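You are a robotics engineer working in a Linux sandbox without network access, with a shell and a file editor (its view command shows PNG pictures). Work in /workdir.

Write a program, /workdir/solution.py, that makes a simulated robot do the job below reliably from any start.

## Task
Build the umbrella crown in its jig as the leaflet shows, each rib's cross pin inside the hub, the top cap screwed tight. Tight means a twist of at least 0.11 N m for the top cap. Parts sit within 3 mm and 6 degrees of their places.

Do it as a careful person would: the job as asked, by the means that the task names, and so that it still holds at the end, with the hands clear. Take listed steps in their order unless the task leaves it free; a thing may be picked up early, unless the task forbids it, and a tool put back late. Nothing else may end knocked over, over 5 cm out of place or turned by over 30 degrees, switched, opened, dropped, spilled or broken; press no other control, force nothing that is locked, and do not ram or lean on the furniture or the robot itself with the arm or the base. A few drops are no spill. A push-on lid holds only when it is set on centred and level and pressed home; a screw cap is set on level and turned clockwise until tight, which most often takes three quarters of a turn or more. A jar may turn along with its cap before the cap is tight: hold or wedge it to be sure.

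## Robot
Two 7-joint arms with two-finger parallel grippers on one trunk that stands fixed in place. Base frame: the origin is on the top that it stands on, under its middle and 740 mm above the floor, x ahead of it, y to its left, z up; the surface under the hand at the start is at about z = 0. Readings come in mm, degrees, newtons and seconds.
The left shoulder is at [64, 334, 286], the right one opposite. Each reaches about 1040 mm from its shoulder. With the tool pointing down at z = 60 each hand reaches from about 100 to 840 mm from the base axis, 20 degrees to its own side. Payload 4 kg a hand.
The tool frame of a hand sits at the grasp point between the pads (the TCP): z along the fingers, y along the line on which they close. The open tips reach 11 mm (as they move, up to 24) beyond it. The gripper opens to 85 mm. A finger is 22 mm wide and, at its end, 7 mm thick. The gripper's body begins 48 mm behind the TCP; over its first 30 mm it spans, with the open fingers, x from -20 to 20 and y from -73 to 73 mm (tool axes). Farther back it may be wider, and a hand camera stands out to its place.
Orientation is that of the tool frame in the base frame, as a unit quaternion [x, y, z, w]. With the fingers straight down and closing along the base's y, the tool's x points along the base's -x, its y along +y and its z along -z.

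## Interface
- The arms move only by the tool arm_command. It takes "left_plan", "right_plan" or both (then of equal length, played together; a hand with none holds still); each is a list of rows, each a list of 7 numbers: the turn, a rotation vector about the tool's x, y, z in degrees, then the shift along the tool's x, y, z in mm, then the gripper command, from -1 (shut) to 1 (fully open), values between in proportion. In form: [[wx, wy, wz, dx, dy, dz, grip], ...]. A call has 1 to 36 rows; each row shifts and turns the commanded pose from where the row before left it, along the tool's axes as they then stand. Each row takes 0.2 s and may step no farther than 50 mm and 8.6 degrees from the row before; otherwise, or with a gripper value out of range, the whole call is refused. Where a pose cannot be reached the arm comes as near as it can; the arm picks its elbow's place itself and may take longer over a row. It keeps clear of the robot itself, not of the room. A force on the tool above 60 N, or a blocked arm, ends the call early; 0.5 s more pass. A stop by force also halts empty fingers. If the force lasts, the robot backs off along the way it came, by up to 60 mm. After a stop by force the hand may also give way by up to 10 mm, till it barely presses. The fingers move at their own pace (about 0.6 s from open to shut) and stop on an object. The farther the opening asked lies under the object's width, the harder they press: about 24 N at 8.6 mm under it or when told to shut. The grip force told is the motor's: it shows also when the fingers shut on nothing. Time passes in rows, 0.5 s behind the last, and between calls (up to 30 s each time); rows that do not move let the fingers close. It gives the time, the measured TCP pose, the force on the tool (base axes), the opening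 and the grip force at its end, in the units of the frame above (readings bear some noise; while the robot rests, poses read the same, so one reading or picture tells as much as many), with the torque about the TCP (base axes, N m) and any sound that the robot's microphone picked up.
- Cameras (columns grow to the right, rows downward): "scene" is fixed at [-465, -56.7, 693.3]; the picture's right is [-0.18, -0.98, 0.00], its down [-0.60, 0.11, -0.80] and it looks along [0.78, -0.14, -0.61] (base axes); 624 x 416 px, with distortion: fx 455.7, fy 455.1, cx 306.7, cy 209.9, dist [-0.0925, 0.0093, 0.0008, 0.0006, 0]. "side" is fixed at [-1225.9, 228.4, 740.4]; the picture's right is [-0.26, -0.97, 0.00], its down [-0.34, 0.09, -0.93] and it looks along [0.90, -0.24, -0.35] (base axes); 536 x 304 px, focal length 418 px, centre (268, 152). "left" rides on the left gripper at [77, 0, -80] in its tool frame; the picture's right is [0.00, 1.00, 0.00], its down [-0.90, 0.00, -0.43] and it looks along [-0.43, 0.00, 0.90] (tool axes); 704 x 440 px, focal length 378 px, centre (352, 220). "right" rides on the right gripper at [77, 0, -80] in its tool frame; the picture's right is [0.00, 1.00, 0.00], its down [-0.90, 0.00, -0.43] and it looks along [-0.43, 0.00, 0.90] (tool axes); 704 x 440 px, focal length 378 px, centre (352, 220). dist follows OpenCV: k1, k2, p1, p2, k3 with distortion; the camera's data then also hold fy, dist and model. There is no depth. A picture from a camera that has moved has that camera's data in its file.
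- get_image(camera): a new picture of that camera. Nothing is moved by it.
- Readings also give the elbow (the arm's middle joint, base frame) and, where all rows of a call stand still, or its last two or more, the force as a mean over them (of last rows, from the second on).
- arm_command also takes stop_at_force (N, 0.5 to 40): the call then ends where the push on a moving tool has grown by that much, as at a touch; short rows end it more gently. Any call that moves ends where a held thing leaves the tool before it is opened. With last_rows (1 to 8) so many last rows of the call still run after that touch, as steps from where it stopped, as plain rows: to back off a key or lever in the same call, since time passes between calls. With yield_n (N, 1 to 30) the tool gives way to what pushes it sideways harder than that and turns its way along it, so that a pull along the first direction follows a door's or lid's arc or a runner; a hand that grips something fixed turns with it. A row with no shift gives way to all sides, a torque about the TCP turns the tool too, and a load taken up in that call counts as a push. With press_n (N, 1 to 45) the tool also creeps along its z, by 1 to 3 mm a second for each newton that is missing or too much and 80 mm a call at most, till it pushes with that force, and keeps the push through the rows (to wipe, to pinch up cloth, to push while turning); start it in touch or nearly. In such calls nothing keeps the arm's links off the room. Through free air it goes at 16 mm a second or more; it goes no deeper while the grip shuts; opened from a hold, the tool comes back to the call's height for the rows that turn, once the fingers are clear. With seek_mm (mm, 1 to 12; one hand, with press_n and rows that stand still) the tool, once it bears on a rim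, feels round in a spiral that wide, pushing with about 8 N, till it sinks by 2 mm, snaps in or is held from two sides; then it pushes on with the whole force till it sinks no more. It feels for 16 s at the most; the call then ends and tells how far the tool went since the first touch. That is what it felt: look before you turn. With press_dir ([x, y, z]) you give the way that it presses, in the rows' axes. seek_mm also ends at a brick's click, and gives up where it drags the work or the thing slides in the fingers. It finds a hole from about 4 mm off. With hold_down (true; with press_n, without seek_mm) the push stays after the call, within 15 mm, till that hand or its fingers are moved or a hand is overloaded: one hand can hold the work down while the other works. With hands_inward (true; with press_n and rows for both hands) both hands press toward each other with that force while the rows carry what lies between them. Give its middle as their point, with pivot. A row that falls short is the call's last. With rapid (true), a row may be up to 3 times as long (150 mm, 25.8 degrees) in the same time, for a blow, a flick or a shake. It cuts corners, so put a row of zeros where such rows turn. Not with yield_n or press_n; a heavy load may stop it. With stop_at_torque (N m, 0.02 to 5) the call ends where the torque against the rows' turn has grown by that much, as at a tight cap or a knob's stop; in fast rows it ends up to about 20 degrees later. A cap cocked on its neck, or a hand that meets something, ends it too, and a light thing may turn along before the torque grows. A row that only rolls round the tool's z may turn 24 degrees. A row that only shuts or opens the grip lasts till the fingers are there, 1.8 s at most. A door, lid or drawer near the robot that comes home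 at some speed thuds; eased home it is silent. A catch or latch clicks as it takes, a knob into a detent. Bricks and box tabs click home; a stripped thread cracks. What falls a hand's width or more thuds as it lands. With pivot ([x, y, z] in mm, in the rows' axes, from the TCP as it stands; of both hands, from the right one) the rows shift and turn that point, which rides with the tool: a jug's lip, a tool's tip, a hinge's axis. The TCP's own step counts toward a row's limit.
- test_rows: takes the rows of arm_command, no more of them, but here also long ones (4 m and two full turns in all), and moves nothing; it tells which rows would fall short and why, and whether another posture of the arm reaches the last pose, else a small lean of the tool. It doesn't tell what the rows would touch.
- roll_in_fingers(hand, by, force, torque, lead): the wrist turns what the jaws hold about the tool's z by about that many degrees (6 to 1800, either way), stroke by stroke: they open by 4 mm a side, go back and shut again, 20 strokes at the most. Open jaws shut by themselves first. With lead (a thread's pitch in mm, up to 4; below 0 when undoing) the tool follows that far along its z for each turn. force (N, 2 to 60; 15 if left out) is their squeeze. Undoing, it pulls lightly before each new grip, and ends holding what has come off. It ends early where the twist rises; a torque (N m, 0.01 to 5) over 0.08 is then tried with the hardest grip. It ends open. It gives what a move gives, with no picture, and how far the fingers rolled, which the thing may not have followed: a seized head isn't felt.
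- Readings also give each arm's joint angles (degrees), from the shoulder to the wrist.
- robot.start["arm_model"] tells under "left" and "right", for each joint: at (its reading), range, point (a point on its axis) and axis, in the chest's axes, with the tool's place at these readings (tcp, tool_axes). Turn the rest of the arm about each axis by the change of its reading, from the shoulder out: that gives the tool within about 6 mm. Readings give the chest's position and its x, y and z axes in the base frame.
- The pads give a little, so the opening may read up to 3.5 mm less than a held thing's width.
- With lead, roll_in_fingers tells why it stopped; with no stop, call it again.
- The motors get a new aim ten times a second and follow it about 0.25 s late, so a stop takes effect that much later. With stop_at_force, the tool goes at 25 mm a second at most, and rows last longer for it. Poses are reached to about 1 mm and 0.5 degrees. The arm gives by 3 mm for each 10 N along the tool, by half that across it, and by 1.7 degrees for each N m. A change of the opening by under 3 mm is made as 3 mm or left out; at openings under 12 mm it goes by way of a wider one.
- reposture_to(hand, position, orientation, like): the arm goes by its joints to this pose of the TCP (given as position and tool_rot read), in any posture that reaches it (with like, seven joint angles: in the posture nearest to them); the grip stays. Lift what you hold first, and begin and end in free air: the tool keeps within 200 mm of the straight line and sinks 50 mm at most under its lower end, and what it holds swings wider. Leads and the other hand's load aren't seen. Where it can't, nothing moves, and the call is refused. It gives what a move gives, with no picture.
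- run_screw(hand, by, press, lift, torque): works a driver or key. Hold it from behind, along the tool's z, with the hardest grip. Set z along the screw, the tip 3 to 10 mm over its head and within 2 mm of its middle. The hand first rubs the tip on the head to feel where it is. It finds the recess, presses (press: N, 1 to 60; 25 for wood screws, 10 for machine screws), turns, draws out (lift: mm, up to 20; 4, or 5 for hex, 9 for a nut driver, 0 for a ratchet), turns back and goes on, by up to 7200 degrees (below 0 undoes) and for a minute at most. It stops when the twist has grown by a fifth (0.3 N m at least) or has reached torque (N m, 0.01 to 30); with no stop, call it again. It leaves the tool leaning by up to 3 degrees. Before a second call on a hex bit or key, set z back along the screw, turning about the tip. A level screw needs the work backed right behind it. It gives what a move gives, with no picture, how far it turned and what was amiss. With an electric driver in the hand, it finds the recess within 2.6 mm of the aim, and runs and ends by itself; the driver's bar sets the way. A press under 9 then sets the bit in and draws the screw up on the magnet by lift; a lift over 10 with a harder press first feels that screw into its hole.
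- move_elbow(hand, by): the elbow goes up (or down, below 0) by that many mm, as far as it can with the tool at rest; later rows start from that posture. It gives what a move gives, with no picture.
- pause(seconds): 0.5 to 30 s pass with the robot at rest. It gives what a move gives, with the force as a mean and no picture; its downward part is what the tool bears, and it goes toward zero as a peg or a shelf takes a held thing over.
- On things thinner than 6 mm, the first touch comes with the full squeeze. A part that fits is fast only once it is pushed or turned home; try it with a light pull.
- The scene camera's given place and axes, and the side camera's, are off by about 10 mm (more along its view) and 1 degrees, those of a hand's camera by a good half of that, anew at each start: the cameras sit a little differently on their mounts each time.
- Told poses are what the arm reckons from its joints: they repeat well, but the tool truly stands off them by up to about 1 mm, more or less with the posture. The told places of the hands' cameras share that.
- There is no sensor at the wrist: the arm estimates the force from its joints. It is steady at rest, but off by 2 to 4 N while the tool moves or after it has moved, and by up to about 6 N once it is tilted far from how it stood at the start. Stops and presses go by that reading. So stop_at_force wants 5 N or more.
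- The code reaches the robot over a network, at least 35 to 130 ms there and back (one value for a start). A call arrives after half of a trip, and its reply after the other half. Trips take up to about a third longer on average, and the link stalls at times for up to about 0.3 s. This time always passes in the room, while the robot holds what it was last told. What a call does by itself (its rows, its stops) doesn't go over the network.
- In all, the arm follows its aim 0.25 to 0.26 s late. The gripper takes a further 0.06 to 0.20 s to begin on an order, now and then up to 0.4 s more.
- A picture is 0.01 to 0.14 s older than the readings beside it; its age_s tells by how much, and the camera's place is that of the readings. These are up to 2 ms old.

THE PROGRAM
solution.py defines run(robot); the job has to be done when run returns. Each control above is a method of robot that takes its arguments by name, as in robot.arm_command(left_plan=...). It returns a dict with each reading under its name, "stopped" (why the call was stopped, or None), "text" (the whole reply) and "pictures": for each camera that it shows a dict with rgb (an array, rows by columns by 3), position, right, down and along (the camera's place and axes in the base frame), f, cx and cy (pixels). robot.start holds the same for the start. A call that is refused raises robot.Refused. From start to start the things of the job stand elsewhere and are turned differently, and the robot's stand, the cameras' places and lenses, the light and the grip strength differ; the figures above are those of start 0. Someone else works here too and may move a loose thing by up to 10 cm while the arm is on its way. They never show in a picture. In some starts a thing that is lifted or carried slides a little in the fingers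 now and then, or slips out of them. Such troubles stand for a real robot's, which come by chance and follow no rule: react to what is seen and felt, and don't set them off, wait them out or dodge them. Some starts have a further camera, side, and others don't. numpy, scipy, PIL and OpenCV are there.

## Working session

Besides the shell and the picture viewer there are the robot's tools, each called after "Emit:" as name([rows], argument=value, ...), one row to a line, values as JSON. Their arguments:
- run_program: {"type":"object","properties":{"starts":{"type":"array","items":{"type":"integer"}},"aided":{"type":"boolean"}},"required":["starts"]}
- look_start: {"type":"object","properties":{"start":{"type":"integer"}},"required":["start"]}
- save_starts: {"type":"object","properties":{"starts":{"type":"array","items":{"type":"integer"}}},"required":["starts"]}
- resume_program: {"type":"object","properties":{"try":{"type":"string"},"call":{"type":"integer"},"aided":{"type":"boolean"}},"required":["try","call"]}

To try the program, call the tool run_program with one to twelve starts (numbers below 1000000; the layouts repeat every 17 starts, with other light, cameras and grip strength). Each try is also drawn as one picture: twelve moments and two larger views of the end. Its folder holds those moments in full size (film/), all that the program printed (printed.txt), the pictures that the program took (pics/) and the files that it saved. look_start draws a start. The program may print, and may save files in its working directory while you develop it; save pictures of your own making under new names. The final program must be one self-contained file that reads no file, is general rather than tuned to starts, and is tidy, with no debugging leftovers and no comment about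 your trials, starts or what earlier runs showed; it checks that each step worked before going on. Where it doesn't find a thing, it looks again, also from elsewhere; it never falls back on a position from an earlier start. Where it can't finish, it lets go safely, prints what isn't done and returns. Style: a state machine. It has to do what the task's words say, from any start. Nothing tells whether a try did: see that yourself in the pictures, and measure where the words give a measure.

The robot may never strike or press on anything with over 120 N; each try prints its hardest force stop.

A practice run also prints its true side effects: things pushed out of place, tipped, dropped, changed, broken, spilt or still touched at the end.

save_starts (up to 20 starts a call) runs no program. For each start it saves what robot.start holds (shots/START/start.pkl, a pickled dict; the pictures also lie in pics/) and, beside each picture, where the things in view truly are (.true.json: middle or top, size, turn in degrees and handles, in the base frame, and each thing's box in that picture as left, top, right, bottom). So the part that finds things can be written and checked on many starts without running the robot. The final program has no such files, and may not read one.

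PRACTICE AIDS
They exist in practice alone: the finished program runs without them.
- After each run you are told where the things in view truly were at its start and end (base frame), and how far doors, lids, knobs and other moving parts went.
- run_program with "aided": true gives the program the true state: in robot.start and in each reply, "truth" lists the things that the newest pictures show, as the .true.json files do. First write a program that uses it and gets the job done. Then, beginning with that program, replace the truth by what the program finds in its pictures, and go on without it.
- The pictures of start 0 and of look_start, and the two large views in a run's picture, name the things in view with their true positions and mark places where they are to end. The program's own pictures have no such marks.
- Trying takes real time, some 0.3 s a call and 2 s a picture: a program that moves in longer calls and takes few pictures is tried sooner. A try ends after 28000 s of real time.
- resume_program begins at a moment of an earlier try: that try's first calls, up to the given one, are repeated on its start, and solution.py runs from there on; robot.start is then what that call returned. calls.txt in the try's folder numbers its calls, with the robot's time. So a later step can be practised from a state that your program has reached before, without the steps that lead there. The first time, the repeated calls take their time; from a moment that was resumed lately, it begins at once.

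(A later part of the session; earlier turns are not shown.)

```bash
cd /workdir; cat tr.sh; grep -v "^   \. \|^   \[v\|^PLAN\|^WAY" runs/053_start430/log.txt | cut -c1-210 | grep -n "STEP\|TROUBLE\|SEARCH\|RAKE\|RETREAT\|HANDOVER\|SPOT\|DOWN" | head -120
```

```text
#!/bin/bash
# tr.sh RUN: troubles and remedies in each start of a run
for d in runs/$1_start*; do echo "== $d"; awk '/^STEP/{s=$2 $3} /^TROUBLE|^NOWAY|^SEARCH|^FEEL|^SPOT|^HANDOVER|^TAKEN|^REFIT|SWING|PICKLE|heard: (thud|crack)|^INJECT|^RAKE|^PUSHED/{print s": "$0}' $d/log.txt | sed 's/array//g' | cut -c1-${2:-170}; done
5:STEP shaft 0
22:STEP runner 0
30:SPOT (array([340.59, 393.23,  47.8 ]), 12, array([  -1.,   15.,    0.,  128.,   18.,   41., -118.]), 1)
32:DOWN [-0.29  0.07 -0.2 ] stopped in row 6 (left hand): the force on the tool changed by as much as was asked; the commanded pose now lies on the row's line, as far along as the tool got
34:STEP runner 0
48:TROUBLE the left arm stopped: stopped in row 5 (left hand): the held thing left the tool; the commanded pose is now the measured one
51:STEP runner 0
54:SEARCH [284.92 129.27   0.  ] [([280.6, 221.1, 9.4], 83, 0.45, 0.55), ([299.7, 214.1, 54.5], 48, 0.25, 0.58), ([280.6, 103.1, 29.4], 0, 0.36, 0.0)] 4
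56:SEARCH [294.49 228.85   0.  ] [([278.6, 224.4, 9.4], 83, 0.55, 0.78)] 4
58:STEP runner 0
65:SPOT (array([339.  , 414.71,  34.8 ]), 59, array([-63.,  49., -15., 108., -27.,  73., 155.]), 8)
69:TROUBLE the left arm stopped: stopped (left hand): the held thing left the tool; the commanded pose is now the measured one
72:STEP runner 0
74:SEARCH [215.36 501.12   0.  ] [] 4
77:SEARCH [279.98 105.54   0.  ] [([280.4, 105.7, 35.2], 0, 0.32, 0.0), ([364.8, 101.5, 21.4], 83, 0.15, 0.15), ([230.8, 187.9, 32.0], 0, 0.09, 0.12), ([223.4, 22.6, 44.0], 0, 0.1, 0.11)] 4
79:SEARCH [ 29.98 425.54   0.  ] [([10.5, 269.1, 32.0], 0, 1.0, 0.36), ([-96.1, 270.9, 19.8], 63, 0.5, 0.43)] 4
81:SEARCH [ 10.54 269.07   0.  ] [] 4
83:SEARCH [379.98 615.54   0.  ] [([456.7, 758.8, 32.0], 0, 0.18, 0.14)] 4
85:SEARCH [399.98 415.54   0.  ] [] 4
87:SEARCH [209.98 295.54   0.  ] [] 4
89:SEARCH [ 19.98 225.54   0.  ] [] 4
91:SEARCH [569.98 525.54   0.  ] [([729.1, 668.5, 9.4], 83, 0.26, 0.56), ([691.4, 684.4, 36.5], 23, 0.19, 0.61), ([708.4, 379.6, 46.0], 60, 0.27, 0.49), ([711.4, 380.2, 0.0], 0, 0.04, 0.58)] 4
93:SEARCH [639.98 335.54   0.  ] [([692.5, 486.1, 9.4], 83, 0.33, 0.52), ([693.9, 180.4, 9.4], 83, 0.22, 0.52), ([785.9, 188.9, 32.0], 0, 0.05, 0.54), ([789.4, 491.3, 32.0], 0, 0.02, 0.52)] 4
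95:SEARCH [89.98 35.54  0.  ] [([123.8, -105.8, 9.4], 83, 0.42, 0.28), ([187.8, 150.5, 12.0], 0, 0.2, 0.15), ([226.5, 165.3, 21.4], 83, 0.16, 0.09)] 4
97:SEARCH [369.98 -74.46   0.  ] [([238.7, 39.1, 9.4], 83, 0.36, 0.22), ([362.4, 80.2, 145.4], 48, 0.13, 0.24)] 4
99:SEARCH [-70.02 -94.46   0.  ] [([-116.7, -214.3, 32.0], 0, 0.09, 0.48), ([-116.4, -240.5, 32.0], 0, 0.06, 0.41), ([-215.2, -229.7, 9.4], 83, 0.07, 0.34), ([76.3, -111.4, 9.4], 83, 0.18, 0.17)] 4
102:SEARCH [ 269.98 -254.46    0.  ] [] 4
104:SEARCH [ 479.98 -244.46    0.  ] [] 4
106:SEARCH [ -60.02 -294.46    0.  ] [] 0
108:SEARCH [ 119.98 -394.46    0.  ] [([269.2, -511.5, 30.9], 49, 0.26, 0.51), ([-28.2, -494.5, 9.4], 83, 0.21, 0.53), ([-37.0, -337.5, 32.0], 0, 0.0, 0.57), ([276.8, -547.5, 32.0], 0, 0.0, 0.56)] 3
110:SEARCH [ 379.98 -424.46    0.  ] [([235.5, -493.9, 9.4], 83, 0.22, 0.58), ([529.2, -506.9, 32.0], 0, 0.11, 0.62), ([528.6, -581.4, 32.0], 0, 0.0, 0.56), ([222.1, -566.2, 9.4], 83, 0.01, 0.52)] 4
112:SEARCH [114.88 146.2    0.  ] [([118.2, 146.5, 32.0], 0, 0.21, 0.82)] 4
114:STEP runner 0
117:SEARCH [279.98 105.54   0.  ] [([122.8, 145.2, 0.0], 0, 0.3, 0.49), ([341.7, 224.1, 32.0], 0, 0.22, 0.38), ([280.6, 104.8, 33.7], 0, 0.33, 0.01)] 4
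119:SEARCH [179.98 335.54   0.  ] [([285.4, 300.5, 0.0], 0, 0.3, 0.63)] 4
121:SEARCH [285.37 300.47   0.  ] [([285.7, 301.5, 0.0], 0, 0.29, 0.67), ([128.4, 154.0, 0.0], 0, 0.17, 0.5), ([340.9, 230.4, 32.0], 0, 0.2, 0.4)] 4
123:SEARCH [109.98 -54.46   0.  ] [([230.5, -204.1, 36.0], 48, 0.46, 0.2), ([178.3, -71.7, 9.4], 83, 0.31, 0.29), ([105.0, -144.7, 31.1], 63, 0.36, 0.22), ([158.0, -222.7, 9.4], 83, 0.32, 0.2)] 4
125:SEARCH [-30.02 385.54   0.  ] [([74.1, 256.4, 9.4], 83, 0.53, 0.55)] 4
127:SEARCH [ 60.71 247.81   0.  ] [([114.9, 147.4, 32.0], 0, 0.19, 0.66)] 4
129:SEARCH [379.98 285.54   0.  ] [([287.1, 300.3, 0.0], 0, 0.27, 0.63), ([343.3, 229.2, 32.0], 0, 0.21, 0.38)] 4
131:SEARCH [309.98 -94.46   0.  ] [([173.6, 42.6, 100.2], 83, 0.41, 0.19), ([146.9, -84.4, 9.4], 83, 0.25, 0.29), ([252.4, -207.6, 9.4], 83, 0.26, 0.25), ([237.4, -179.5, 9.4], 83, 0.27, 0.19)] 4
133:SEARCH [ -70.02 -144.46    0.  ] [([-93.7, -268.0, 39.4], 76, 0.32, 0.49), ([-112.7, -290.3, 32.0], 0, 0.17, 0.56), ([-136.7, -299.8, 32.0], 0, 0.1, 0.53), ([-169.0, -290.2, 32.0], 0, 0.15, 0.46)] 4
135:SEARCH [109.98 535.54   0.  ] [([195.5, 715.9, 9.4], 83, 0.85, 0.59), ([81.8, 696.5, 27.3], 76, 0.24, 0.51)] 4
137:SEARCH [195.75 700.07   0.  ] [([195.1, 715.1, 9.4], 83, 0.61, 0.77), ([69.2, 733.3, 9.4], 83, 0.36, 0.54), ([47.5, 738.8, 9.4], 83, 0.24, 0.53)] 4
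139:STEP runner 0
146:SPOT (array([249.01, 564.94,  34.56]), 59, array([-80.,  55., -15.,  89., -12.,  91., 157.]), 6)
148:DOWN [-0.01 -0.14  0.54] stopped in row 6 (left hand): the force on the tool changed by as much as was asked; the commanded pose now lies on the row's line, as far along as the tool got
150:STEP runner 0
170:STEP spring 0
189:STEP hub 0
208:STEP rib 0
227:STEP rib 1
246:STEP rib 2
265:STEP rib 3
284:STEP rib 4
303:STEP rib 5
324:STEP plate 0
332:SPOT (array([371.07, 276.63,  31.3 ]), 24, array([ -5.,  30.,   0., 112., -18.,  58., -28.]), 0)
334:DOWN [-0.37 -0.53 -0.2 ] stopped in row 5 (left hand): the force on the tool changed by as much as was asked; the commanded pose now lies on the row's line, as far along as the tool got
336:STEP plate 0
356:STEP washer 0
364:SPOT (array([343.18, 377.57,  25.2 ]), 48, array([-49.,  44., -15., 108., -20.,  69., 153.]), 4)
366:DOWN [-0.28 -0.47  0.3 ] stopped in row 6 (left hand): the force on the tool changed by as much as was asked; the commanded pose now lies on the row's line, as far along as the tool got
368:STEP washer 0
388:STEP cap 0
393:TROUBLE the cap is not where it was seen
396:STEP cap 0
398:SEARCH [118.49 147.65   0.  ] [([38.6, 135.2, 0.0], 0, 0.65, 0.78)] 4
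400:SEARCH [ 38.6  135.21   0.  ] [([38.8, 135.4, 0.0], 0, 0.66, 0.84), ([-107.8, -13.4, 13.5], 90, 0.17, 0.53)] 4
402:STEP cap 0
```

View /workdir/runs/053_start430/film.png

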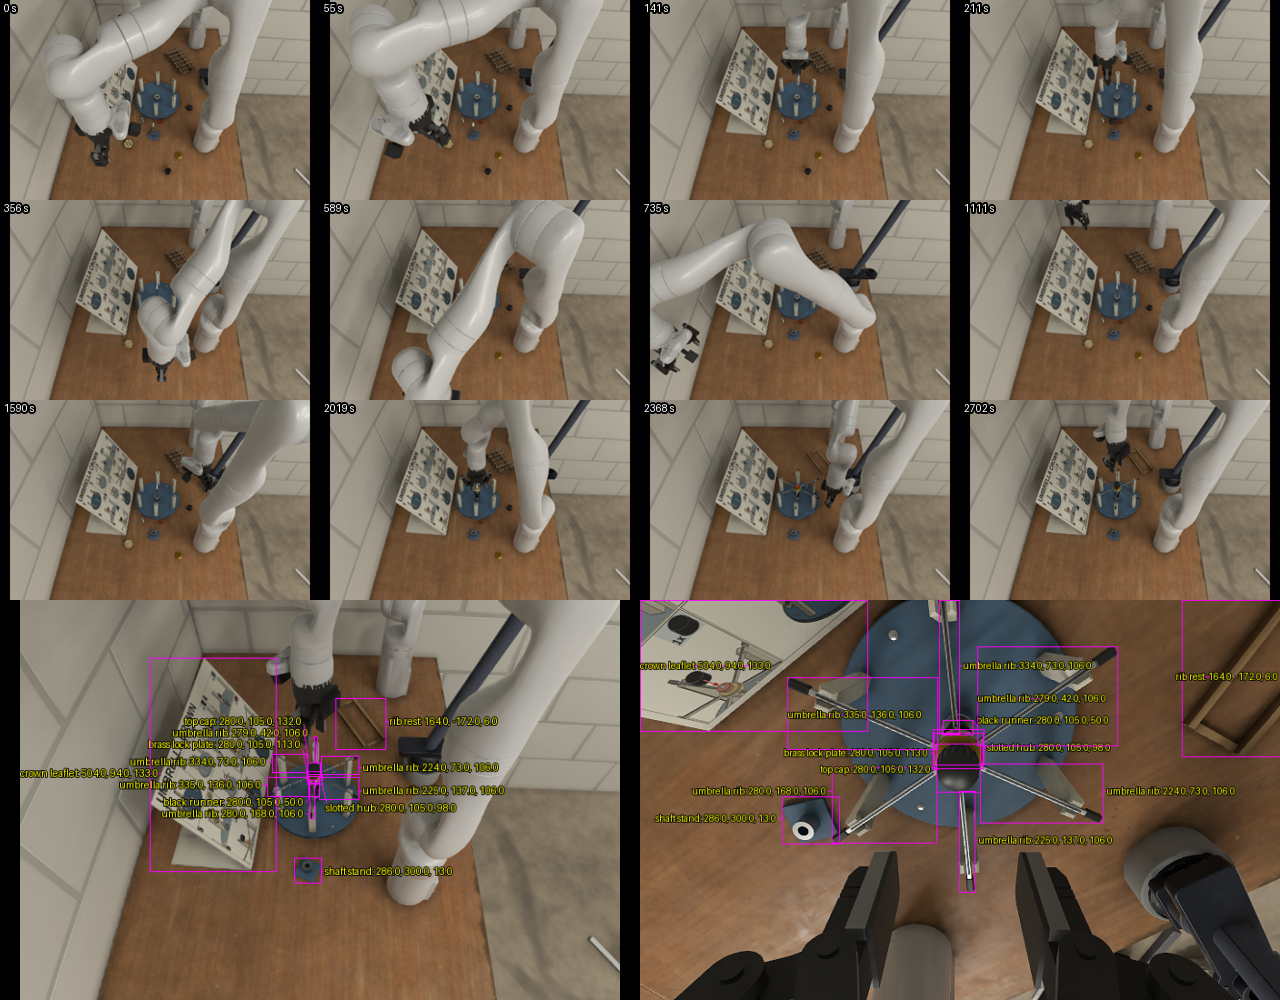

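```bash
cd /workdir && cat src/d_find.py
```

```text
# ---------------------------------------------------------------- finding things on the bench


def tinted(tints, colour):
    """How well tints lie in a colour's ranges of brightness, redness and blueness (0 to 1)."""
    low, high = np.array(colour, np.float32).T
    outside = np.maximum(low - tints, tints - high) / np.float32([0.3, 0.08, 0.1])
    return np.clip(0.5 - outside.max(-1), 0, 1)


WOOD = (-0.8, 0.6), (-0.1, 0.15), (-0.2, 0.12)
BLUE = (-1.0, 0.3), (-1.2, -0.34), (0.3, 1.2)
BLACK = (-4, -0.42), (-0.5, -0.06), (0.06, 0.6)
STEEL = (-0.6, 1.5), (-0.36, -0.1), (0.11, 0.45)
CREAM = (-0.3, 1.2), (-0.35, -0.09), (-0.2, 0.11)
BRASS = (-0.7, 1.5), (-0.3, 0.4), (-2.5, -0.28)
RED = (-1.2, 0.4), (0.27, 1.5), (-0.1, 0.6)
GREY = (-4, 1.5), (-0.43, -0.08), (0.08, 0.55)


class Chart:
    """A square lattice on a level."""

    def __init__(self, middle, half, cell, z):
        line = np.arange(-half, half + 0.1, cell)
        self.cell = cell
        self.points = np.stack(np.meshgrid(middle[0] + line, middle[1] + line, [z], indexing="ij"),
                               -1)[:, :, 0].astype(np.float32)

    def read(self, view):
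        """The tints that a view shows on the lattice, and where it shows them."""
        pixels = view.project(self.points).astype(np.float32)
        ahead = view.camera.local(self.points)[..., 2] > 0.4 * norm(self.points - view.camera.p)
        tints, clear = (cv2.remap(image, pixels, None, cv2.INTER_LINEAR)
                        for image in (view.tints, view.clear))
        return tints, clear * ahead.astype(np.float32)

    def mean(self, image, region, reach, yaw=0.0):
        """The image's mean over a region, a test of x and y, set on each cell and turned by yaw."""
        line = np.arange(-(reach // self.cell), reach // self.cell + 1) * self.cell
        x, y, _ = np.moveaxis(np.dstack(np.meshgrid(line, line, [0], indexing="ij")) @ turn_z(yaw), -1, 0)
        weights = region(x, y).astype(np.float32)
        return cv2.filter2D(image, -1, weights / weights.sum(), borderType=cv2.BORDER_CONSTANT)

    def overview(self, views, colour):
        """The share of the views that show each cell in a colour, and the best that any shows."""
        shown = [(tinted(tints, colour) * seen, seen) for tints, seen in map(self.read, views)]
        hits, seen = np.moveaxis(np.array(shown), 1, 0)
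        return hits.sum(0) / (seen.sum(0) + 0.1), hits.max(0), seen.max(0)


def find_jig(views):
    """The rough place of the blue disc, or None."""
    chart = Chart([300, 0], 800, 5, Jig.FLOOR)
    blue = chart.overview(views, BLUE)[0]
    score = (chart.mean(blue, lambda x, y: np.hypot(x, y) < Jig.RADIUS, 115)
             - chart.mean(blue, lambda x, y: np.abs(np.hypot(x, y) - 128) < 12, 140))
    return upright(chart.points.reshape(-1, 3)[score.argmax()] * [1, 1, 0]) if score.max() > 0.3 else None


def find_leaflet(views, jig):
    """The pose of the middle of the leaflet's lower edge, x pointing behind it, or None."""
    chart = Chart(jig.p, 600, 5, 0)
    _, wood, seen = chart.overview(views, WOOD)
    bench = np.maximum(wood, np.float32(norm(chart.points - jig.p) < Jig.RADIUS + 10))
    bench = cv2.morphologyEx(bench, cv2.MORPH_OPEN, np.ones((3, 3)))
    offsets, best = chart.points - jig.p, (0.0, None)
    for yaw in range(0, 360, 3):
        sheet = chart.mean(seen * (1 - bench), lambda x, y: (abs(x - 20) < 20) & (abs(y) < 210), 220, yaw)
        front = chart.mean(bench, lambda x, y: (abs(x + 12) < 12) & (abs(y) < 210), 220, yaw)
        sides = chart.mean(bench, lambda x, y: (abs(x - 20) < 20) & (abs(abs(y) - 235) < 25), 270, yaw)
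        score = sheet * front * sides * (offsets @ heading(yaw) > 100) * (norm(offsets) < 400)
        if score.max() > best[0]:
            best = score.max(), upright(chart.points.reshape(-1, 3)[score.argmax()], yaw)
    return best[1] if best[0] > 0.2 else None


class Walls:
    """The sides of the bare bench top, but for those that are open toward free points of the room."""

    def __init__(self, views, jig, shoulders, free):
        chart = Chart(jig.p, 900, 10, 0)
        share, best, _ = chart.overview(views, WOOD)
        wood = cv2.morphologyEx(np.uint8(best > 0.8), cv2.MORPH_OPEN, np.ones((5, 5)))
        _, labels, sizes, _ = cv2.connectedComponentsWithStats(wood)
        large = 1 + np.flatnonzero(sizes[1:, cv2.CC_STAT_AREA] > 0.15 * wood.sum())
        inside = [chart.points[np.isin(labels, large)]] + [p + ring(100, 0, pitch=40)[0] for p in shoulders]
        sides = ConvexHull(np.vstack(inside)[:, :2]).equations
        self.sides = sides[(free[:, :2] @ sides[:, :2].T + sides[:, 2] < 0).all(0)]
        self.bare = chart.points[cv2.erode(np.uint8(share > 0.6), np.ones((7, 7))) > 0]

    def distance(self, points):
        return -(points[:, :2] @ self.sides[:, :2].T + self.sides[:, 2]).max(1)


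class Kind:
    """What a sort of part looks like: its shape, colour and size, and how it repeats when turned.

    A rod has a half length. level is the height at which the part is laid out, and a two-sided
    part is the same when it is turned over.
    """

    def __init__(self, name, shape, colour, radius, height, period=None, length=0.0, level=0.0,
                 two_sided=False):
        self.name, self.shape, self.colour = name, shape, colour
        self.radius, self.height, self.length = radius, height, length
        self.period, self.level = period, level
        self.bulk = RIB_BULK if shape is RIB else shape
        self.middle = height / 2 * UP
        self.sides = [Pose(), Pose(height * UP, turn([180, 0, 0]))][:1 + two_sided]

    def axis(self, pose):
        """The direction of the long axis of a rib, or of the axis of another part."""
        return pose.R[:, 0 if self.shape is RIB else 2]

    def span(self, pose):
        """The heights of the lowest and the highest point."""
        heights = pose.apply(self.shape.points)[:, 2]
        return heights.min(), heights.max()

    @cached_property
    def facets(self):
        return ConvexHull(self.shape.points - self.middle).equations

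    def at_rest(self, pose, floor):
        """The pose into which the part would topple from this one on a floor."""
        normals = self.facets[:, :3] @ pose.R.T
        down = normals[np.argmin(-self.facets[:, 3] / np.maximum(-normals[:, 2], 0.01) ** 0.3
                                 + 99 * (normals[:, 2] > -0.75))]
        pose = pose.spun(pose.apply(self.middle), unit(np.cross(down, -UP)) * angle_between(down, -UP))
        return pose.shifted((floor - self.span(pose)[0]) * UP)

    def blobs(self, view, chart, tints, seen):
        """Strength and rough pose of each patch of this colour and size on a view's chart."""
        match = tinted(tints, self.colour) * seen
        ground = np.maximum(tinted(tints, WOOD), tinted(tints, BLUE) * (self.colour != BLUE))
        clutter = np.maximum(match, 0.7 * (1 - ground) * seen)
        rim = self.radius + (5 if self.length else 8 + self.height / 3)
        core, reach = max(2, 0.85 * self.radius), self.length + rim + 4
        yaws = np.arange(0, 180, 5.0) if self.length else [0.0]

        def away(x, y):
            return np.hypot(np.maximum(abs(x) - self.length, 0), y)

        scores = np.array([chart.mean(match, lambda x, y: away(x, y) <= core, reach, yaw)
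                           - chart.mean(clutter, lambda x, y: abs(away(x, y) - rim) < 3, reach, yaw)
                           for yaw in yaws])
        score = scores.max(0)
        peaks = np.argwhere((score > 0.2) & (score == maximum_filter(score, 11)))
        z = self.level + (self.height if self.height < 7 else self.height / 2)
        return [(score[i, k], upright(view.on_level(view.project(chart.points[i, k]), z),
                                      yaws[scores[:, i, k].argmax()]).at_height(self.level))
                for i, k in peaks]

    def settle(self, view, rough, screen=None):
        """Fits the shape near a rough pose."""
        step = max(0.5, norm(rough.p - view.camera.p) / 300)
        if self.length:
            yaws, spans = [-2, 0, 2, 178, 180, 182], ((20, step), (3, step))
        else:
            yaws, spans = np.arange(0, self.period or 1, 5), ((6, step), (6, step))
        pose = best_match(view, self.shape, [rough @ upright([0, 0, 0], yaw) for yaw in yaws],
                          grid(*spans, (0, 1), axes=rough.R), screen)
        return fit([view], self.shape, pose, [3, 3, 0, 0, 0, 4 if self.period else 0],
                   screen=screen, reaches=(3, 2, 1.5))

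    def recognise(self, view, rough, screen=None):
        """Like settle, but without support where a part of the same colour fits better."""
        found = self.settle(view, rough, screen)
        rivals = [k for k in KINDS.values() if k.colour == self.colour == BLACK and k is not self]
        if any(k.settle(view, rough, screen).support > found.support for k in rivals):
            return found._replace(support=0.0)
        return found


KINDS = {kind.name: kind for kind in (
    Kind("stand", STAND, BLUE, 26, 6, period=90),
    Kind("shaft", SHAFT, STEEL, 4.8, 118, period=60, length=50),
    Kind("runner", RUNNER, BLACK, 12.75, 32),
    Kind("spring", SPRING, STEEL, 7.4, 20, two_sided=True),
    Kind("hub", HUB, CREAM, 17.9, 21, period=60),
    Kind("rib", RIB, STEEL, 1.8, 6, period=360, length=50, level=12, two_sided=True),
    Kind("plate", PLATE, BRASS, 17, 9),
    Kind("washer", WASHER, RED, 11, 6, two_sided=True),
    Kind("cap", CAP, BLACK, 14, 18))}

# A stray is a part that was not found by the way in which such parts are laid out.
Sighting = namedtuple("Sighting", "pose score stray", defaults=[False])


class Bench:
    """What is known of the bench: the things that stay, and where the loose ones were seen."""

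    def __init__(self, jig, leaflet, walls, shoulders):
        self.jig, self.leaflet, self.walls, self.shoulders = jig, leaflet, walls, np.array(shoulders)
        self.fixtures = [(jig, JIG), (Pose(), MAST)] + [(Pose(p * FLAT), ARM_BASE) for p in shoulders]
        self.fixtures += [(leaflet, LEAFLET)] if leaflet else []
        self.seen = {name: [] for name in KINDS}
        self.loose = {name: 6 if name == "rib" else 1 for name in KINDS}
        self.built, self.rest, self.shaft_waits, self.trusted = {}, [], True, True

    def likely(self, name):
        """The best sightings of a kind, as many as there are loose parts of it."""
        return [s for s in self.seen[name] if s.score > 0.04][:self.loose[name]]

    def floor(self, point):
        return Jig.FLOOR if norm((point - self.jig.p)[:2]) < Jig.RADIUS else 0.0

    def crowding(self, shoulder, point):
        """How closely an arm has to pass the other one to reach a point (0 where there is room)."""
        other = max(self.shoulders - shoulder, key=norm)
        return max(0, 200 - norm(np.linspace(0, point - shoulder, 20)[:, :2] - other[:2]).min())

    def screen(self, points, eye, grown=0.5):
        """Which points the fixtures hide from the eye."""
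        return np.any([solid.hides(pose.local(points), pose.local(eye), grown)
                       for pose, solid in self.fixtures], 0)

    def is_open(self, point, eye):
        """Whether the eye can see a point that lies off the leaflet's foot."""
        on_foot = self.leaflet and LEAFLET_FOOT.distance(self.leaflet.local(point[None]))[0] < 3
        return not on_foot and not self.screen(point[None], eye, 4)[0]

    def score_at(self, name, place):
        """The score of the likely sighting of a kind at a place, or 0."""
        return max([s.score for s in self.likely(name) if norm(s.pose.p - place) < 16 and not s.stray], default=0)

    def sight(self, views, names, middle=None, half=560):
        """Where the views show each of the named kinds, the likeliest place first."""
        middle = self.jig.p if middle is None else middle
        found = {name: [] for name in names}
        for view in views:
            centre = middle if half < 300 else view.on_level(view.centre + [0, 40], 0)
            chart = Chart(centre, min(half, 0.9 * view.camera.p[2]), 2.0, 10)
            tints, seen = chart.read(view)
            for name in names:
                kind = KINDS[name]
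                blobs = [(strength, pose) for strength, pose in kind.blobs(view, chart, tints, seen)
                         if norm(pose.p - middle) < half and self.is_open(pose.apply(kind.middle), view.camera.p)]
                blobs.sort(key=lambda blob: -blob[0] - (self.score_at(name, blob[1].p) > 0))
                for strength, pose in blobs[:8 if kind.colour == STEEL else 3]:
                    match = kind.recognise(view, pose, self.screen)
                    if match.support > 0.45 and match.count > 25:
                        nearness = 300 / max(200, norm(match.pose.p - view.camera.p))
                        found[name].append(Sighting(match.pose, nearness * strength * match.support ** 3))
        return {name: merged(sightings) for name, sightings in found.items()}

    def update(self, views, middle=None, half=560):
        """Takes in new views; what they should have shown again and do not becomes doubtful."""
        def in_view(point):
            return ((middle is None or norm(point - middle) < half)
                    and any(view.sees(point[None], 40)[0] and not self.screen(point[None], view.camera.p, 8)[0]
                            for view in views))

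        strays = [s.pose.apply(KINDS[name].bulk.points) for name in KINDS for s in self.seen[name] if s.stray]
        names = [name for name in KINDS if name != "shaft" and self.loose[name] > sum(s.stray for s in self.seen[name])]
        fresh = self.sight(views, names, middle, half)
        if self.shaft_waits:
            fresh["shaft"] = [s._replace(pose=shaft_in(s.pose, views[-1])) for s in fresh["stand"]]
        for name, sightings in fresh.items():
            sightings[:] = [s for s in sightings
                            if all(norm((points - s.pose.p)[:, :2]).min() > 12 for points in strays)]
            old = [s._replace(score=s.score * (0.2 if in_view(s.pose.p) and not s.stray else 1))
                   for s in self.seen[name] if s.stray or all(norm(s.pose.p - new.pose.p) > 16 for new in sightings)]
            again = [s._replace(score=max(s.score, self.score_at(name, s.pose.p))) for s in sightings]
            self.seen[name] = merged(again + old)
        return fresh

    def take(self, name, place):
        """Notes that a hand has taken a part."""
        if name == "rib" and place[2] > 8 and not self.floor(place):
            self.rest += [place] + [s.pose.p for s in self.likely(name) if not s.stray]
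        for seen_as in KINDS.keys() - {"stand"}:
            self.forget(seen_as, place)
        self.loose[name] -= 1
        self.seen[name], self.shaft_waits = self.likely(name), False

    def bare(self):
        """Places on the open bench, away from all things and from the ribs' rest."""
        rest = np.array(self.rest + [s.pose.p for s in self.likely("rib")] + [self.jig.p]) * FLAT
        return [p for p in self.walls.bare[(self.walls.bare[:, :2] // 10 % 3 == 0).all(1)]
                if norm(rest - p).min() > 95 and self.clearance([Pose(p)], np.array([[0, 0, 45, 45.0]])) >= 0]

    def lookouts(self, firsts):
        """Places from which the whole bench in reach is seen, beginning with the likeliest ones."""
        start = [*firsts, self.jig.p][0]
        others = sorted(self.walls.bare, key=lambda p: norm(p - start))
        near = [p for p in others if norm(p - start) < 260] if norm(self.jig.p - start) > 260 else []
        others = [p for p in others if norm(p - self.jig.p) < 540]
        places = []
        for group, apart in ((firsts, 100), (near, 200), ([self.jig.p], 55), (others, 200)):
            for p in group:
                if all(norm((p - q)[:2]) > apart for q in places) and norm((self.shoulders - p)[:, :2]).min() < 760:
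                    places.append(p * FLAT)
        return places

    def add_stray(self, name, pose):
        self.forget(name, pose.p)
        self.seen[name].insert(0, Sighting(pose, 10.0, True))

    def doubt(self, name, place):
        self.seen[name] = [s._replace(score=s.score / (2 if norm(s.pose.p - place) < 15 else 1))
                           for s in self.seen[name]]
        self.seen[name].sort(key=lambda s: -s.score)

    def forget(self, name, place):
        self.seen[name] = [s for s in self.seen[name] if norm(s.pose.p - place) > 15]

    def unbuild(self, step):
        """Counts a step's part as loose again; returns its pose in the crown."""
        self.loose[step.name] += 1
        return self.built.pop(step)[0]

    def in_crown(self, *names):
        """The finished steps of these kinds, the latest first."""
        return [step for step in reversed(self.built) if step.name in names]

    def things(self):
        """Name, pose and shape of each loose thing."""
        return [(name, s.pose, KINDS[name].bulk) for name in KINDS for s in self.likely(name)]

    def obstacles(self, but=None):
        """The solids that a hand has to keep off, but for the part at the place but."""
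        return ([(pose, ARM_ROOM if shape is ARM_BASE else shape) for pose, shape in self.fixtures]
                + [*self.built.values(), (self.jig, DISC), (Pose(), self.walls)]
                + [(pose, shape) for name, pose, shape in self.things()
                   if but is None or name == "stand" or norm(pose.p - but) > 12])

    def known_bodies(self, sought):
        """Convex bodies that span all the things whose place is known, while one of a kind is sought."""
        solids = [*self.fixtures, *self.built.values()]
        solids += [(s.pose, kind.bulk) for name, kind in KINDS.items()
                   for s in self.likely(name)[:self.loose[name] - (kind is sought)] if self.trusted]
        solids += [(self.leaflet, LEAFLET_FOOT)] if self.leaflet else []
        rim = self.jig.apply(ring(Jig.RADIUS, 0, pitch=12)[0])
        return ([body for pose, shape in solids for body in shape.bodies(pose)]
                + [np.array([a, b, a + Jig.FLOOR * UP, b + Jig.FLOOR * UP]) for a, b in zip(rim, np.roll(rim, 1, 0))])

    def clearance(self, tools, balls, but=None):
        """The least distance from the obstacles of balls that ride on a tool at these poses."""
        centres = np.concatenate([tool.apply(balls[:, :3]) for tool in tools])
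        radii = np.tile(balls[:, 3], len(tools))
        floor = (centres[:, 2] - radii)[radii > 10].min(initial=99)
        return min(floor, *[(solid.distance(pose.local(centres)) - radii).min()
                            for pose, solid in self.obstacles(but)])


def shaft_in(stand, view):
    """The shaft's pose in its stand: its flats lie along one pair of the stand's sides."""
    return best_match(view, SHAFT, [stand @ upright([0, 0, 6], yaw) for yaw in (0, 30)], np.zeros((1, 3)))


def has_slid(before, after, bodies):
    """Whether a part in the hand, which the bodies span in one view, shows elsewhere in a later one."""
    mask = before.covered(bodies) * before.clear
    edges = [norm(view.slopes[1]) / (norm(view.slopes[1]) + 4) for view in (before, after)]
    first, second = [image - cv2.GaussianBlur(image, (0, 0), 4) for image in edges]
    lag = max(range(-40, 41), key=lambda lag: (mask * first * np.roll(second, -lag, 0)).sum())
    log("INHAND", lag)
    return abs(lag) > 3


def in_hand(view, shape, tool, held):
    """The pose of a part in the hand as a view shows it, if it may have slid or swung between the pads."""
    expected, axes = tool @ held, tool.R
    poses = [expected.spun(tool.apply(12 * UP), angle * axes[:, 1]) for angle in range(-16, 17, 2)]
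    start = best_match(view, shape, poses, grid((7, 0.7), (0, 1), (8, 2), axes=axes))
    found = fit([view], shape, start, [2, 1.5, 2, 0, 4, 0], axes)
    log("REFIT", (tool.inverse() @ found.pose).p - held.p, turn_of(axes.T @ found.pose.R @ held.R.T), found.support)
    return tool.inverse() @ found.pose


def swung(view, tool, held):
    """The shaft's pose in the hand if it has swung between the pads, by where a view shows its foot."""
    poses = [(tool @ held).spun(tool.apply(12 * UP), angle * tool.R[:, 1]) for angle in np.arange(-16, 16.1, 0.25)]
    scores = [scan(view, SHAFT, pose, np.zeros((1, 3)), lambda points, _: pose.local(points)[:, 2] > 5)
              for pose in poses]
    log("SWUNG", np.argmax(scores) / 4 - 16, np.max(scores))
    return tool.inverse() @ poses[np.argmax(scores)]


def merged(sightings):
    """Joins the sightings of one place; the best of them gives the pose."""
    groups = []
    for sighting in sorted(sightings, key=lambda s: -s.score):
        near = [i for i, group in enumerate(groups) if norm(group.pose.p - sighting.pose.p) < 16]
        if near:
            groups[near[0]] = groups[near[0]]._replace(score=groups[near[0]].score + 0.3 * sighting.score)
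        else:
            groups.append(sighting)
    return sorted(groups, key=lambda s: -s.score)


# ---------------------------------------------------------------- finding a part however it lies


def unlike_disc(view, jig):
    """0 at the pixels that look like the jig's disc round them, whose sheen is nearly grey; else 1."""
    disc = view.covered([jig.apply(ring(Jig.RADIUS, Jig.FLOOR, pitch=12)[0])]) > 0
    if not disc.any():
        return 1
    signs = np.dstack([view.tints[..., 0] / 3, view.tints[..., 2] - view.tints[..., 1]])
    ground = np.where(disc[..., None], signs, np.median(signs[disc], 0))[::8, ::8]
    ground = cv2.resize(median_filter(ground, (11, 11, 1)), disc.shape[::-1])
    return np.where(disc, np.clip((norm(signs - ground) - 0.06) / 0.06, 0, 1), 1)


class Space:
    """How likely each cell of a block of space holds something of a kind's colour, by all views."""

    HALF, CELL, TOP = 160.0, 2.0, 146.0

    def __init__(self, views, kind, bench, middle):
        line = np.arange(-self.HALF, self.HALF + 0.1, self.CELL)
        self.points = np.stack(np.meshgrid(middle[0] + line, middle[1] + line, np.arange(1, self.TOP, self.CELL),
                                           indexing="ij"), -1).astype(np.float32)
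        colour = GREY if kind.colour in (STEEL, BLACK) else kind.colour
        mend = cv2.getStructuringElement(cv2.MORPH_ELLIPSE, (1, 1) if kind.length else (13, 13))
        known, self.masks, votes, voters = bench.known_bodies(kind), [], 0, 0.7
        for view in views:
            free = view.clear * (1 - cv2.dilate(view.covered(known), np.ones((5, 5))))
            hit = cv2.morphologyEx(tinted(view.tints, colour) * unlike_disc(view, bench.jig), cv2.MORPH_CLOSE, mend)
            self.masks.append((view, hit, free))
            image = np.dstack([free * (2.5 * hit - 1.5), free]).astype(np.float32)
            seen = view.sample(view.project(self.points), np.pad(image[1:-1, 1:-1], ((1, 1), (1, 1), (0, 0))))
            votes, voters = votes + seen[..., 0], voters + seen[..., 1]
        self.filled = np.maximum(votes / voters, 0)

    def at(self, points):
        return map_coordinates(self.filled, np.moveaxis((points - self.points[0, 0, 0]) / self.CELL, -1, 0), order=1)

    def agreement(self, shape, pose):
        """How well the shape's outline and the patches of the colour cover each other (0 to 1)."""
        both, either = 0, 200
        for view, hit, free in self.masks:
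            inside = view.covered(shape.bodies(pose))
            both += (inside * hit * free).sum()
            either += (np.maximum(inside, hit * cv2.dilate(inside, np.ones((11, 11)))) * free).sum()
        return both / either

    def lumps(self, radius, jig):
        """Frames in the middles of the fullest lone places about that large: low, or in the jig."""
        size = int(1.4 * radius / self.CELL) | 1
        mean = uniform_filter(self.filled, size, mode="constant")
        score = mean - uniform_filter(mean, (3 * size, 3 * size, 1), mode="constant")
        score *= (self.points[..., 2] < 36) | (norm(self.points[..., :2] - jig.p[:2]) < Jig.RADIUS)
        found, least = [], max(0.1, 0.4 * score.max())
        while len(found) < 4 and score.max() > least:
            found.append(Pose(self.points.reshape(-1, 3)[score.argmax()]))
            score[(np.abs(self.points - found[-1].p) < [2 * radius, 2 * radius, 40]).all(-1)] = 0
        return found

    def rods(self, radius):
        """Frames in the middles of the likeliest thin rods as long as a rib, x along them."""
        cloud, weights = self.points[self.filled > 0.4], self.filled[self.filled > 0.4]
        found, chance = [], np.random.default_rng(0)
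        while len(cloud) > 30 and len(found) < 6:
            a, b = cloud[chance.integers(len(cloud), size=(2, 4000))]
            keep = (norm(b - a) > 25) & (norm(b - a) < 115)
            if not keep.any():
                break
            middles, ways = (a + b)[keep] / 2, unit(b - a)[keep]
            sides = unit(np.cross(UP + [1e-3, 0, 0], ways))
            lines = middles[:, None] + np.arange(-104, 105, 2.0)[:, None] * ways[:, None]
            beside = np.minimum(*[self.at(lines + sign * (radius + 5) * sides[:, None]) for sign in (1, -1)])
            score = uniform_filter(np.maximum(self.at(lines) - beside, 0), (1, 57), mode="constant")
            i, k = np.unravel_index(score.argmax(), score.shape)
            if score[i, k] < 0.15:
                break
            frame = Pose(lines[i, k], np.stack([ways[i], sides[i], np.cross(ways[i], sides[i])], 1))
            for _ in range(3):
                local = frame.local(cloud)
                near = (np.abs(local) < [60, radius + 2.5, 3 * radius + 5]).all(1)
                if near.sum() > 8:
                    (dy, dz), (y, z) = np.polyfit(local[near, 0], local[near, 1:], 1, w=weights[near])
                    frame = frame @ Pose([0, y, z], turn(np.degrees([0, -dz, dy])))
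            found.append(frame)
            cloud, weights = cloud[~near], weights[~near]
        return found


def attitudes(kind):
    """The ways in which a part may be turned in the frame of a lump or a rod."""
    if kind.length:
        rolls = [turn([0, 90, 0]) @ turn_z(30)] if kind.name == "shaft" else [np.eye(3), turn([90, 0, 0])]
        return [turn_z(end + yaw) @ turn([0, pitch, 0]) @ roll
                for end, yaw, pitch, roll in product((0, 180), (-1.2, 0, 1.2), (-3, 0, 3), rolls)]
    tilts = [(0, 360), (20, 45), (42, 30), (64, 20), (85, 15)]
    tilts += [(180 - tilt, step) for tilt, step in tilts[:-1] if len(kind.sides) == 1]
    return [turn_z(yaw) @ turn([0, tilt, 0]) @ turn_z(spin) for tilt, step in tilts for yaw in range(0, 360, step)
            for spin in range(0, kind.period if kind.period and step == 360 else 1, 15)]


Find = namedtuple("Find", "pose support agreement merit")


def locate(views, kind, bench, middle):
    """The places, unknown so far, at which several views show a part of a kind; the best first."""
    space, shape = Space(views, kind, bench, middle), kind.shape
    if shape is SPRING:
        views, shape = [view.painted(hit) for view, hit, _ in space.masks], Shape(Drum(7.3, 0, 20))

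    def trials(poses, axes, spans, spread, bonus):
        matches = best_matches(views, shape, poses, grid(*spans, axes=axes), bench.screen)
        for way_up in (-1, 0, 1):
            for pose in [p for p in matches if round(p.R[2, 2]) == way_up][:2]:
                pose = fit(views, shape, pose, spread, axes, bench.screen, (4, 3, 2, 1.5)).pose
                found = fit(views, shape, pose, spread[:3] + [0, 0, 0], axes, bench.screen, (1.5,))
                agreement = space.agreement(kind.shape, found.pose)
                sunk = max(0, -1.5 - kind.span(found.pose)[0])
                merit = found.support + agreement + 0.2 * np.log(found.count + 1) - 0.1 * sunk + bonus
                yield Find(found.pose, found.support, agreement, merit)

    finds = []
    if not kind.length and norm(middle - bench.jig.p) < 60:
        poses = [bench.jig @ upright(80 * UP, yaw) for yaw in range(0, kind.period or 1, 10)]
        on_shaft = trials(poses, np.eye(3), ((1, 1), (1, 1), (50, 1)), [2, 2, 2, 0, 0, 8 if kind.period else 0], 0)
        finds += [find._replace(support=find.support + 0.1) for find in on_shaft]
    for seed in space.rods(kind.radius) if kind.length else space.lumps(kind.radius, bench.jig):
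        poses = [seed @ Pose(-R @ kind.middle, R) for R in attitudes(kind)]
        spans = ((24, 1.5), (2, 1), (6, 2)) if kind.length else ((5, 1), (5, 1), (12, 2))
        options = list(trials(poses, seed.R, spans, [3, 3, 3, 0 if kind.length else 8, 8, 8], 0))
        for floor in {bench.floor(seed.p), kind.level}:
            options += trials([kind.at_rest(pose, floor) for pose in poses], turn_z(seed.yaw),
                              (*spans[:2], (0, 1)), [3, 3, 0, 0, 0, 8], 0.12)
        if options:
            best = max(options, key=lambda find: find.merit)
            rested = kind.at_rest(best.pose, bench.floor(best.pose.apply(kind.middle)))
            if not kind.length and norm(rested.apply(shape.points) - best.pose.apply(shape.points)).max() < 4:
                best = best._replace(pose=rested)
            centre = best.pose.apply(kind.middle)
            hovers = centre[2] > 70 and norm((centre - bench.jig.p)[:2]) > 140
            finds += [] if hovers or bench.screen(centre[None], centre + UP)[0] else [best]
    return sorted(finds, key=lambda find: -find.support - find.agreement)
```

```bash
cd /workdir && ./tr.sh 053 150 | grep -v "SEARCH" | head -80; sed -n '/SEARCH \[114.88/,/SEARCH \[279.98/p' runs/053_start430/log.txt | grep -v "^   \. \|^   \[v" | cut -c1-200
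```

```text
== runs/053_start408
== runs/053_start421
spring0: SPOT (([346.7 , 337.84,  33.  ]), 36, ([ -7.,  39.,   0., 101.,  -5.,  76.,  -5.]), 0)
== runs/053_start422
rib4: TROUBLE the right arm stopped: stopped in row 3 (right hand): the held thing left the tool; the commanded pose is now the measured one
plate0: SPOT (([329.07, 367.79,  30.7 ]), 12, ([  3.,  18.,   0., 129.,  16.,  41.,  44.]), 0)
washer0: SPOT (([362.93, 371.  ,  26.7 ]), 36, ([-32.,  35.,   0., 112., -27.,  63., -25.]), 0)
== runs/053_start423
rib4:    . l t371.2 aim [240.49  28.35 161.  ] y-90 t0 err [-28.29 -39.85  -0.6 ] F[ 1.2  1.1 -0.4] g0.0 q[ 66  20   0 112   0  48  44] stopped (left 
rib4:    SWING FAILED [240.49  28.35 161.  ] [  59.   17.    0.  116.    0.   46. -149.] stopped (left hand): the held thing left the tool; the comman
rib4: TROUBLE the left arm stopped: stopped (left hand): the held thing left the tool; the commanded pose is now the measured one
rib4: HANDOVER [287.4   -1.91 200.44] [  43.   38.   30.  103.  -55.   91. -155.] [315.01 -43.06 179.57] [  -3.   16.    0.  136.  -67.   59. -160.]
rib4: TAKEN 3.7 [ 0.5 -1.2 -2.2]
rib4: SPOT (([306.87, -19.88,  23.26]), 0, ([  51.,   27.,    0.,  112.,    0.,   41., -111.]), 1)
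washer0: SPOT (([367.79, 333.17,  26.5 ]), 12, ([ -8.,  24.,   0., 120., -10.,  47., -29.]), 0)
== runs/053_start424
runner0: REFIT [ 0.28 -0.01 -2.15] [0.   1.82 0.  ] 0.7760272835712044
runner0: SPOT (([399.35, 306.97,  44.12]), 2, ([   2.,   19.,    0.,  121.,   -3.,   39., -105.]), 0)
spring0: TROUBLE the spring is not where it was seen
hub0: SPOT (([161.66,  61.9 ,  34.8 ]), 24, ([ 66.,  30.,   0., 110.,  -3.,  64.,  -4.]), 0)
washer0: SPOT (([397.06, 303.84,  27.  ]), 12, ([ -1.,  27.,   0., 113.,  -7.,  51., -24.]), 0)
cap0: SPOT (([311.17, 487.9 ,  30.2 ]), 12, ([-37.,  23.,   0., 120.,  -6.,  49., -18.]), 0)
== runs/053_start425
runner0: TROUBLE there is no free way for the hand
runner0:    SWING REFUSED [-154.  -12.    7.  136.    2.   55.  123.] [ 67.05   1.03 260.  ] [ 89.   6.   0. 109.   0.  65. 139.] it found no way ther
runner0:    . r t359.1 aim [ 335.22 -151.65  185.  ] y-0 t0 err [-15.92   2.25  -0.3 ] F[-1.1 -1.  -1.9] g0.0 q[ 42  11   9 120  -3  50 149] stopped i
runner0: TROUBLE the right arm stopped: stopped in row 5 (right hand): the held thing left the tool; the commanded pose is now the measured one
spring0: SPOT (([129.78, -49.7 ,  33.4 ]), 18, ([ 65.,  24.,   0., 119., -13.,  53., -26.]), 0)
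== runs/053_start426
runner0: SPOT (([342.05, 336.47,  48.  ]), 12, ([ -7.,  20.,   0., 121.,  -6.,  51., -19.]), 0)
hub0: SPOT (([161.49, -26.23,  33.7 ]), 12, ([ 60.,  17.,   0., 129., -22.,  32.,  93.]), 0)
== runs/053_start427
cap0: SPOT (([183.67, -79.27,  30.5 ]), 18, ([ 78.,  22.,   0., 124.,  18.,  48.,  33.]), 1)
== runs/053_start428
runner0: SPOT (([333.83, 304.39,  48.3 ]), 12, ([  1.,  19.,   0., 122.,  -4.,  51., -13.]), 0)
spring0:    . l t227.4 aim [230.91 154.11 169.  ] y45 t0 err [46.49 16.09  0.4 ] F[-1.1 -0.1 -1.2] g0.0 q[ 32   7  -5 129   1  44  98] stopped in row 
spring0: TROUBLE the left arm stopped: stopped in row 4 (left hand): the held thing left the tool; the commanded pose is now the measured one
spring0: SPOT (([387.56,  97.38,  28.2 ]), 0, ([ 35.,  27.,   0., 111.,  -0.,  42.,  12.]), 2)
spring0: SPOT (([389.83,  98.59,  25.  ]), 0, ([ 35.,  28.,   0., 111.,  -0.,  42.,  41.]), 1)
spring0: SPOT (([362.73, 293.4 ,  23.14]), 54, ([-44.,  45., -15., 118., -37.,  60., 156.]), 9)
spring0:    SWING REFUSED [-13.  14.   1. 134. -54.  47. -46.] [362.73 293.4  160.  ] [-44.  38. -15. 117. -36.  67. 152.] it found no way there; noth
spring0: FEEL centre 1 [ 0.02 -0.12 35.3 ] None
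spring0: FEEL seek 2 [-1.58 -1.49 34.2 ] None
spring0: FEEL seek 4 [-0.31 -0.7  31.9 ] None
spring0: TROUBLE the spring does not go into its place
spring0: SPOT (([300.79,   3.82,  31.  ]), 0, ([ 53.,  27.,   0., 110.,   0.,  43.,  22.]), 0)
rib0: FEEL centre 1 [-0.38  0.25  2.59] None
== runs/053_start429
spring0: FEEL centre 1 [-0.18  0.35 34.5 ] None
washer0: SPOT (([337.42, 364.47,  26.8 ]), 12, ([ -9.,  23.,   0., 122.,  -2.,  48.,  -5.]), 0)
cap0: SPOT (([340.8 , 367.25,  29.8 ]), 12, ([-17.,  20.,   0., 125., -12.,  44., -34.]), 0)
== runs/053_start430
runner0: SPOT (([340.59, 393.23,  47.8 ]), 12, ([  -1.,   15.,    0.,  128.,   18.,   41., -118.]), 1)
runner0: TROUBLE the left arm stopped: stopped in row 5 (left hand): the held thing left the tool; the commanded pose is now the measured one
runner0: SPOT (([339.  , 414.71,  34.8 ]), 59, ([-63.,  49., -15., 108., -27.,  73., 155.]), 8)
runner0:    SWING REFUSED [ -2.  24.  -0. 106. -12.  71. -24.] [339.   414.71 160.  ] [-63.  44. -15. 108. -28.  77. 153.] it found no way there; noth
runner0:    . l t337.6 aim [339.   414.71 160.  ] y93 t59 err [-122.5    87.79  127.8 ] F[ 2.9  0.1 -0.1] g0.0 q[-52   2   6 111  -7  81 152] stopped 
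runner0:    SWING FAILED [339.   414.71 160.  ] [-63.  44. -15. 108. -28.  77. 153.] stopped (left hand): the held thing left the tool; the commanded 
runner0: TROUBLE the left arm stopped: stopped (left hand): the held thing left the tool; the commanded pose is now the measured one
runner0: SPOT (([249.01, 564.94,  34.56]), 59, ([-80.,  55., -15.,  89., -12.,  91., 157.]), 6)
plate0: SPOT (([371.07, 276.63,  31.3 ]), 24, ([ -5.,  30.,   0., 112., -18.,  58., -28.]), 0)
washer0: SPOT (([343.18, 377.57,  25.2 ]), 48, ([-49.,  44., -15., 108., -20.,  69., 153.]), 4)
cap0: TROUBLE the cap is not where it was seen
== runs/053_start431
washer0: SPOT (([401.52, 305.92,  27.4 ]), 24, ([ -1.,  36.,   0., 100.,  -6.,  67., -10.]), 0)
SEARCH [114.88 146.2    0.  ] [([118.2, 146.5, 32.0], 0, 0.21, 0.82)] 4
   > choose call 364
STEP runner 0
PLAN False None
PLAN False None
   > search call 364
CHECK runner [-0.21  0.09  0.  ] 0.0 0.18 615
SEARCH [279.98 105.54   0.  ] [([122.8, 145.2, 0.0], 0, 0.3, 0.49), ([341.7, 224.1, 32.0], 0, 0.22, 0.38), ([280.6, 104.8, 33.7], 0, 0.33, 0.01)] 4
```

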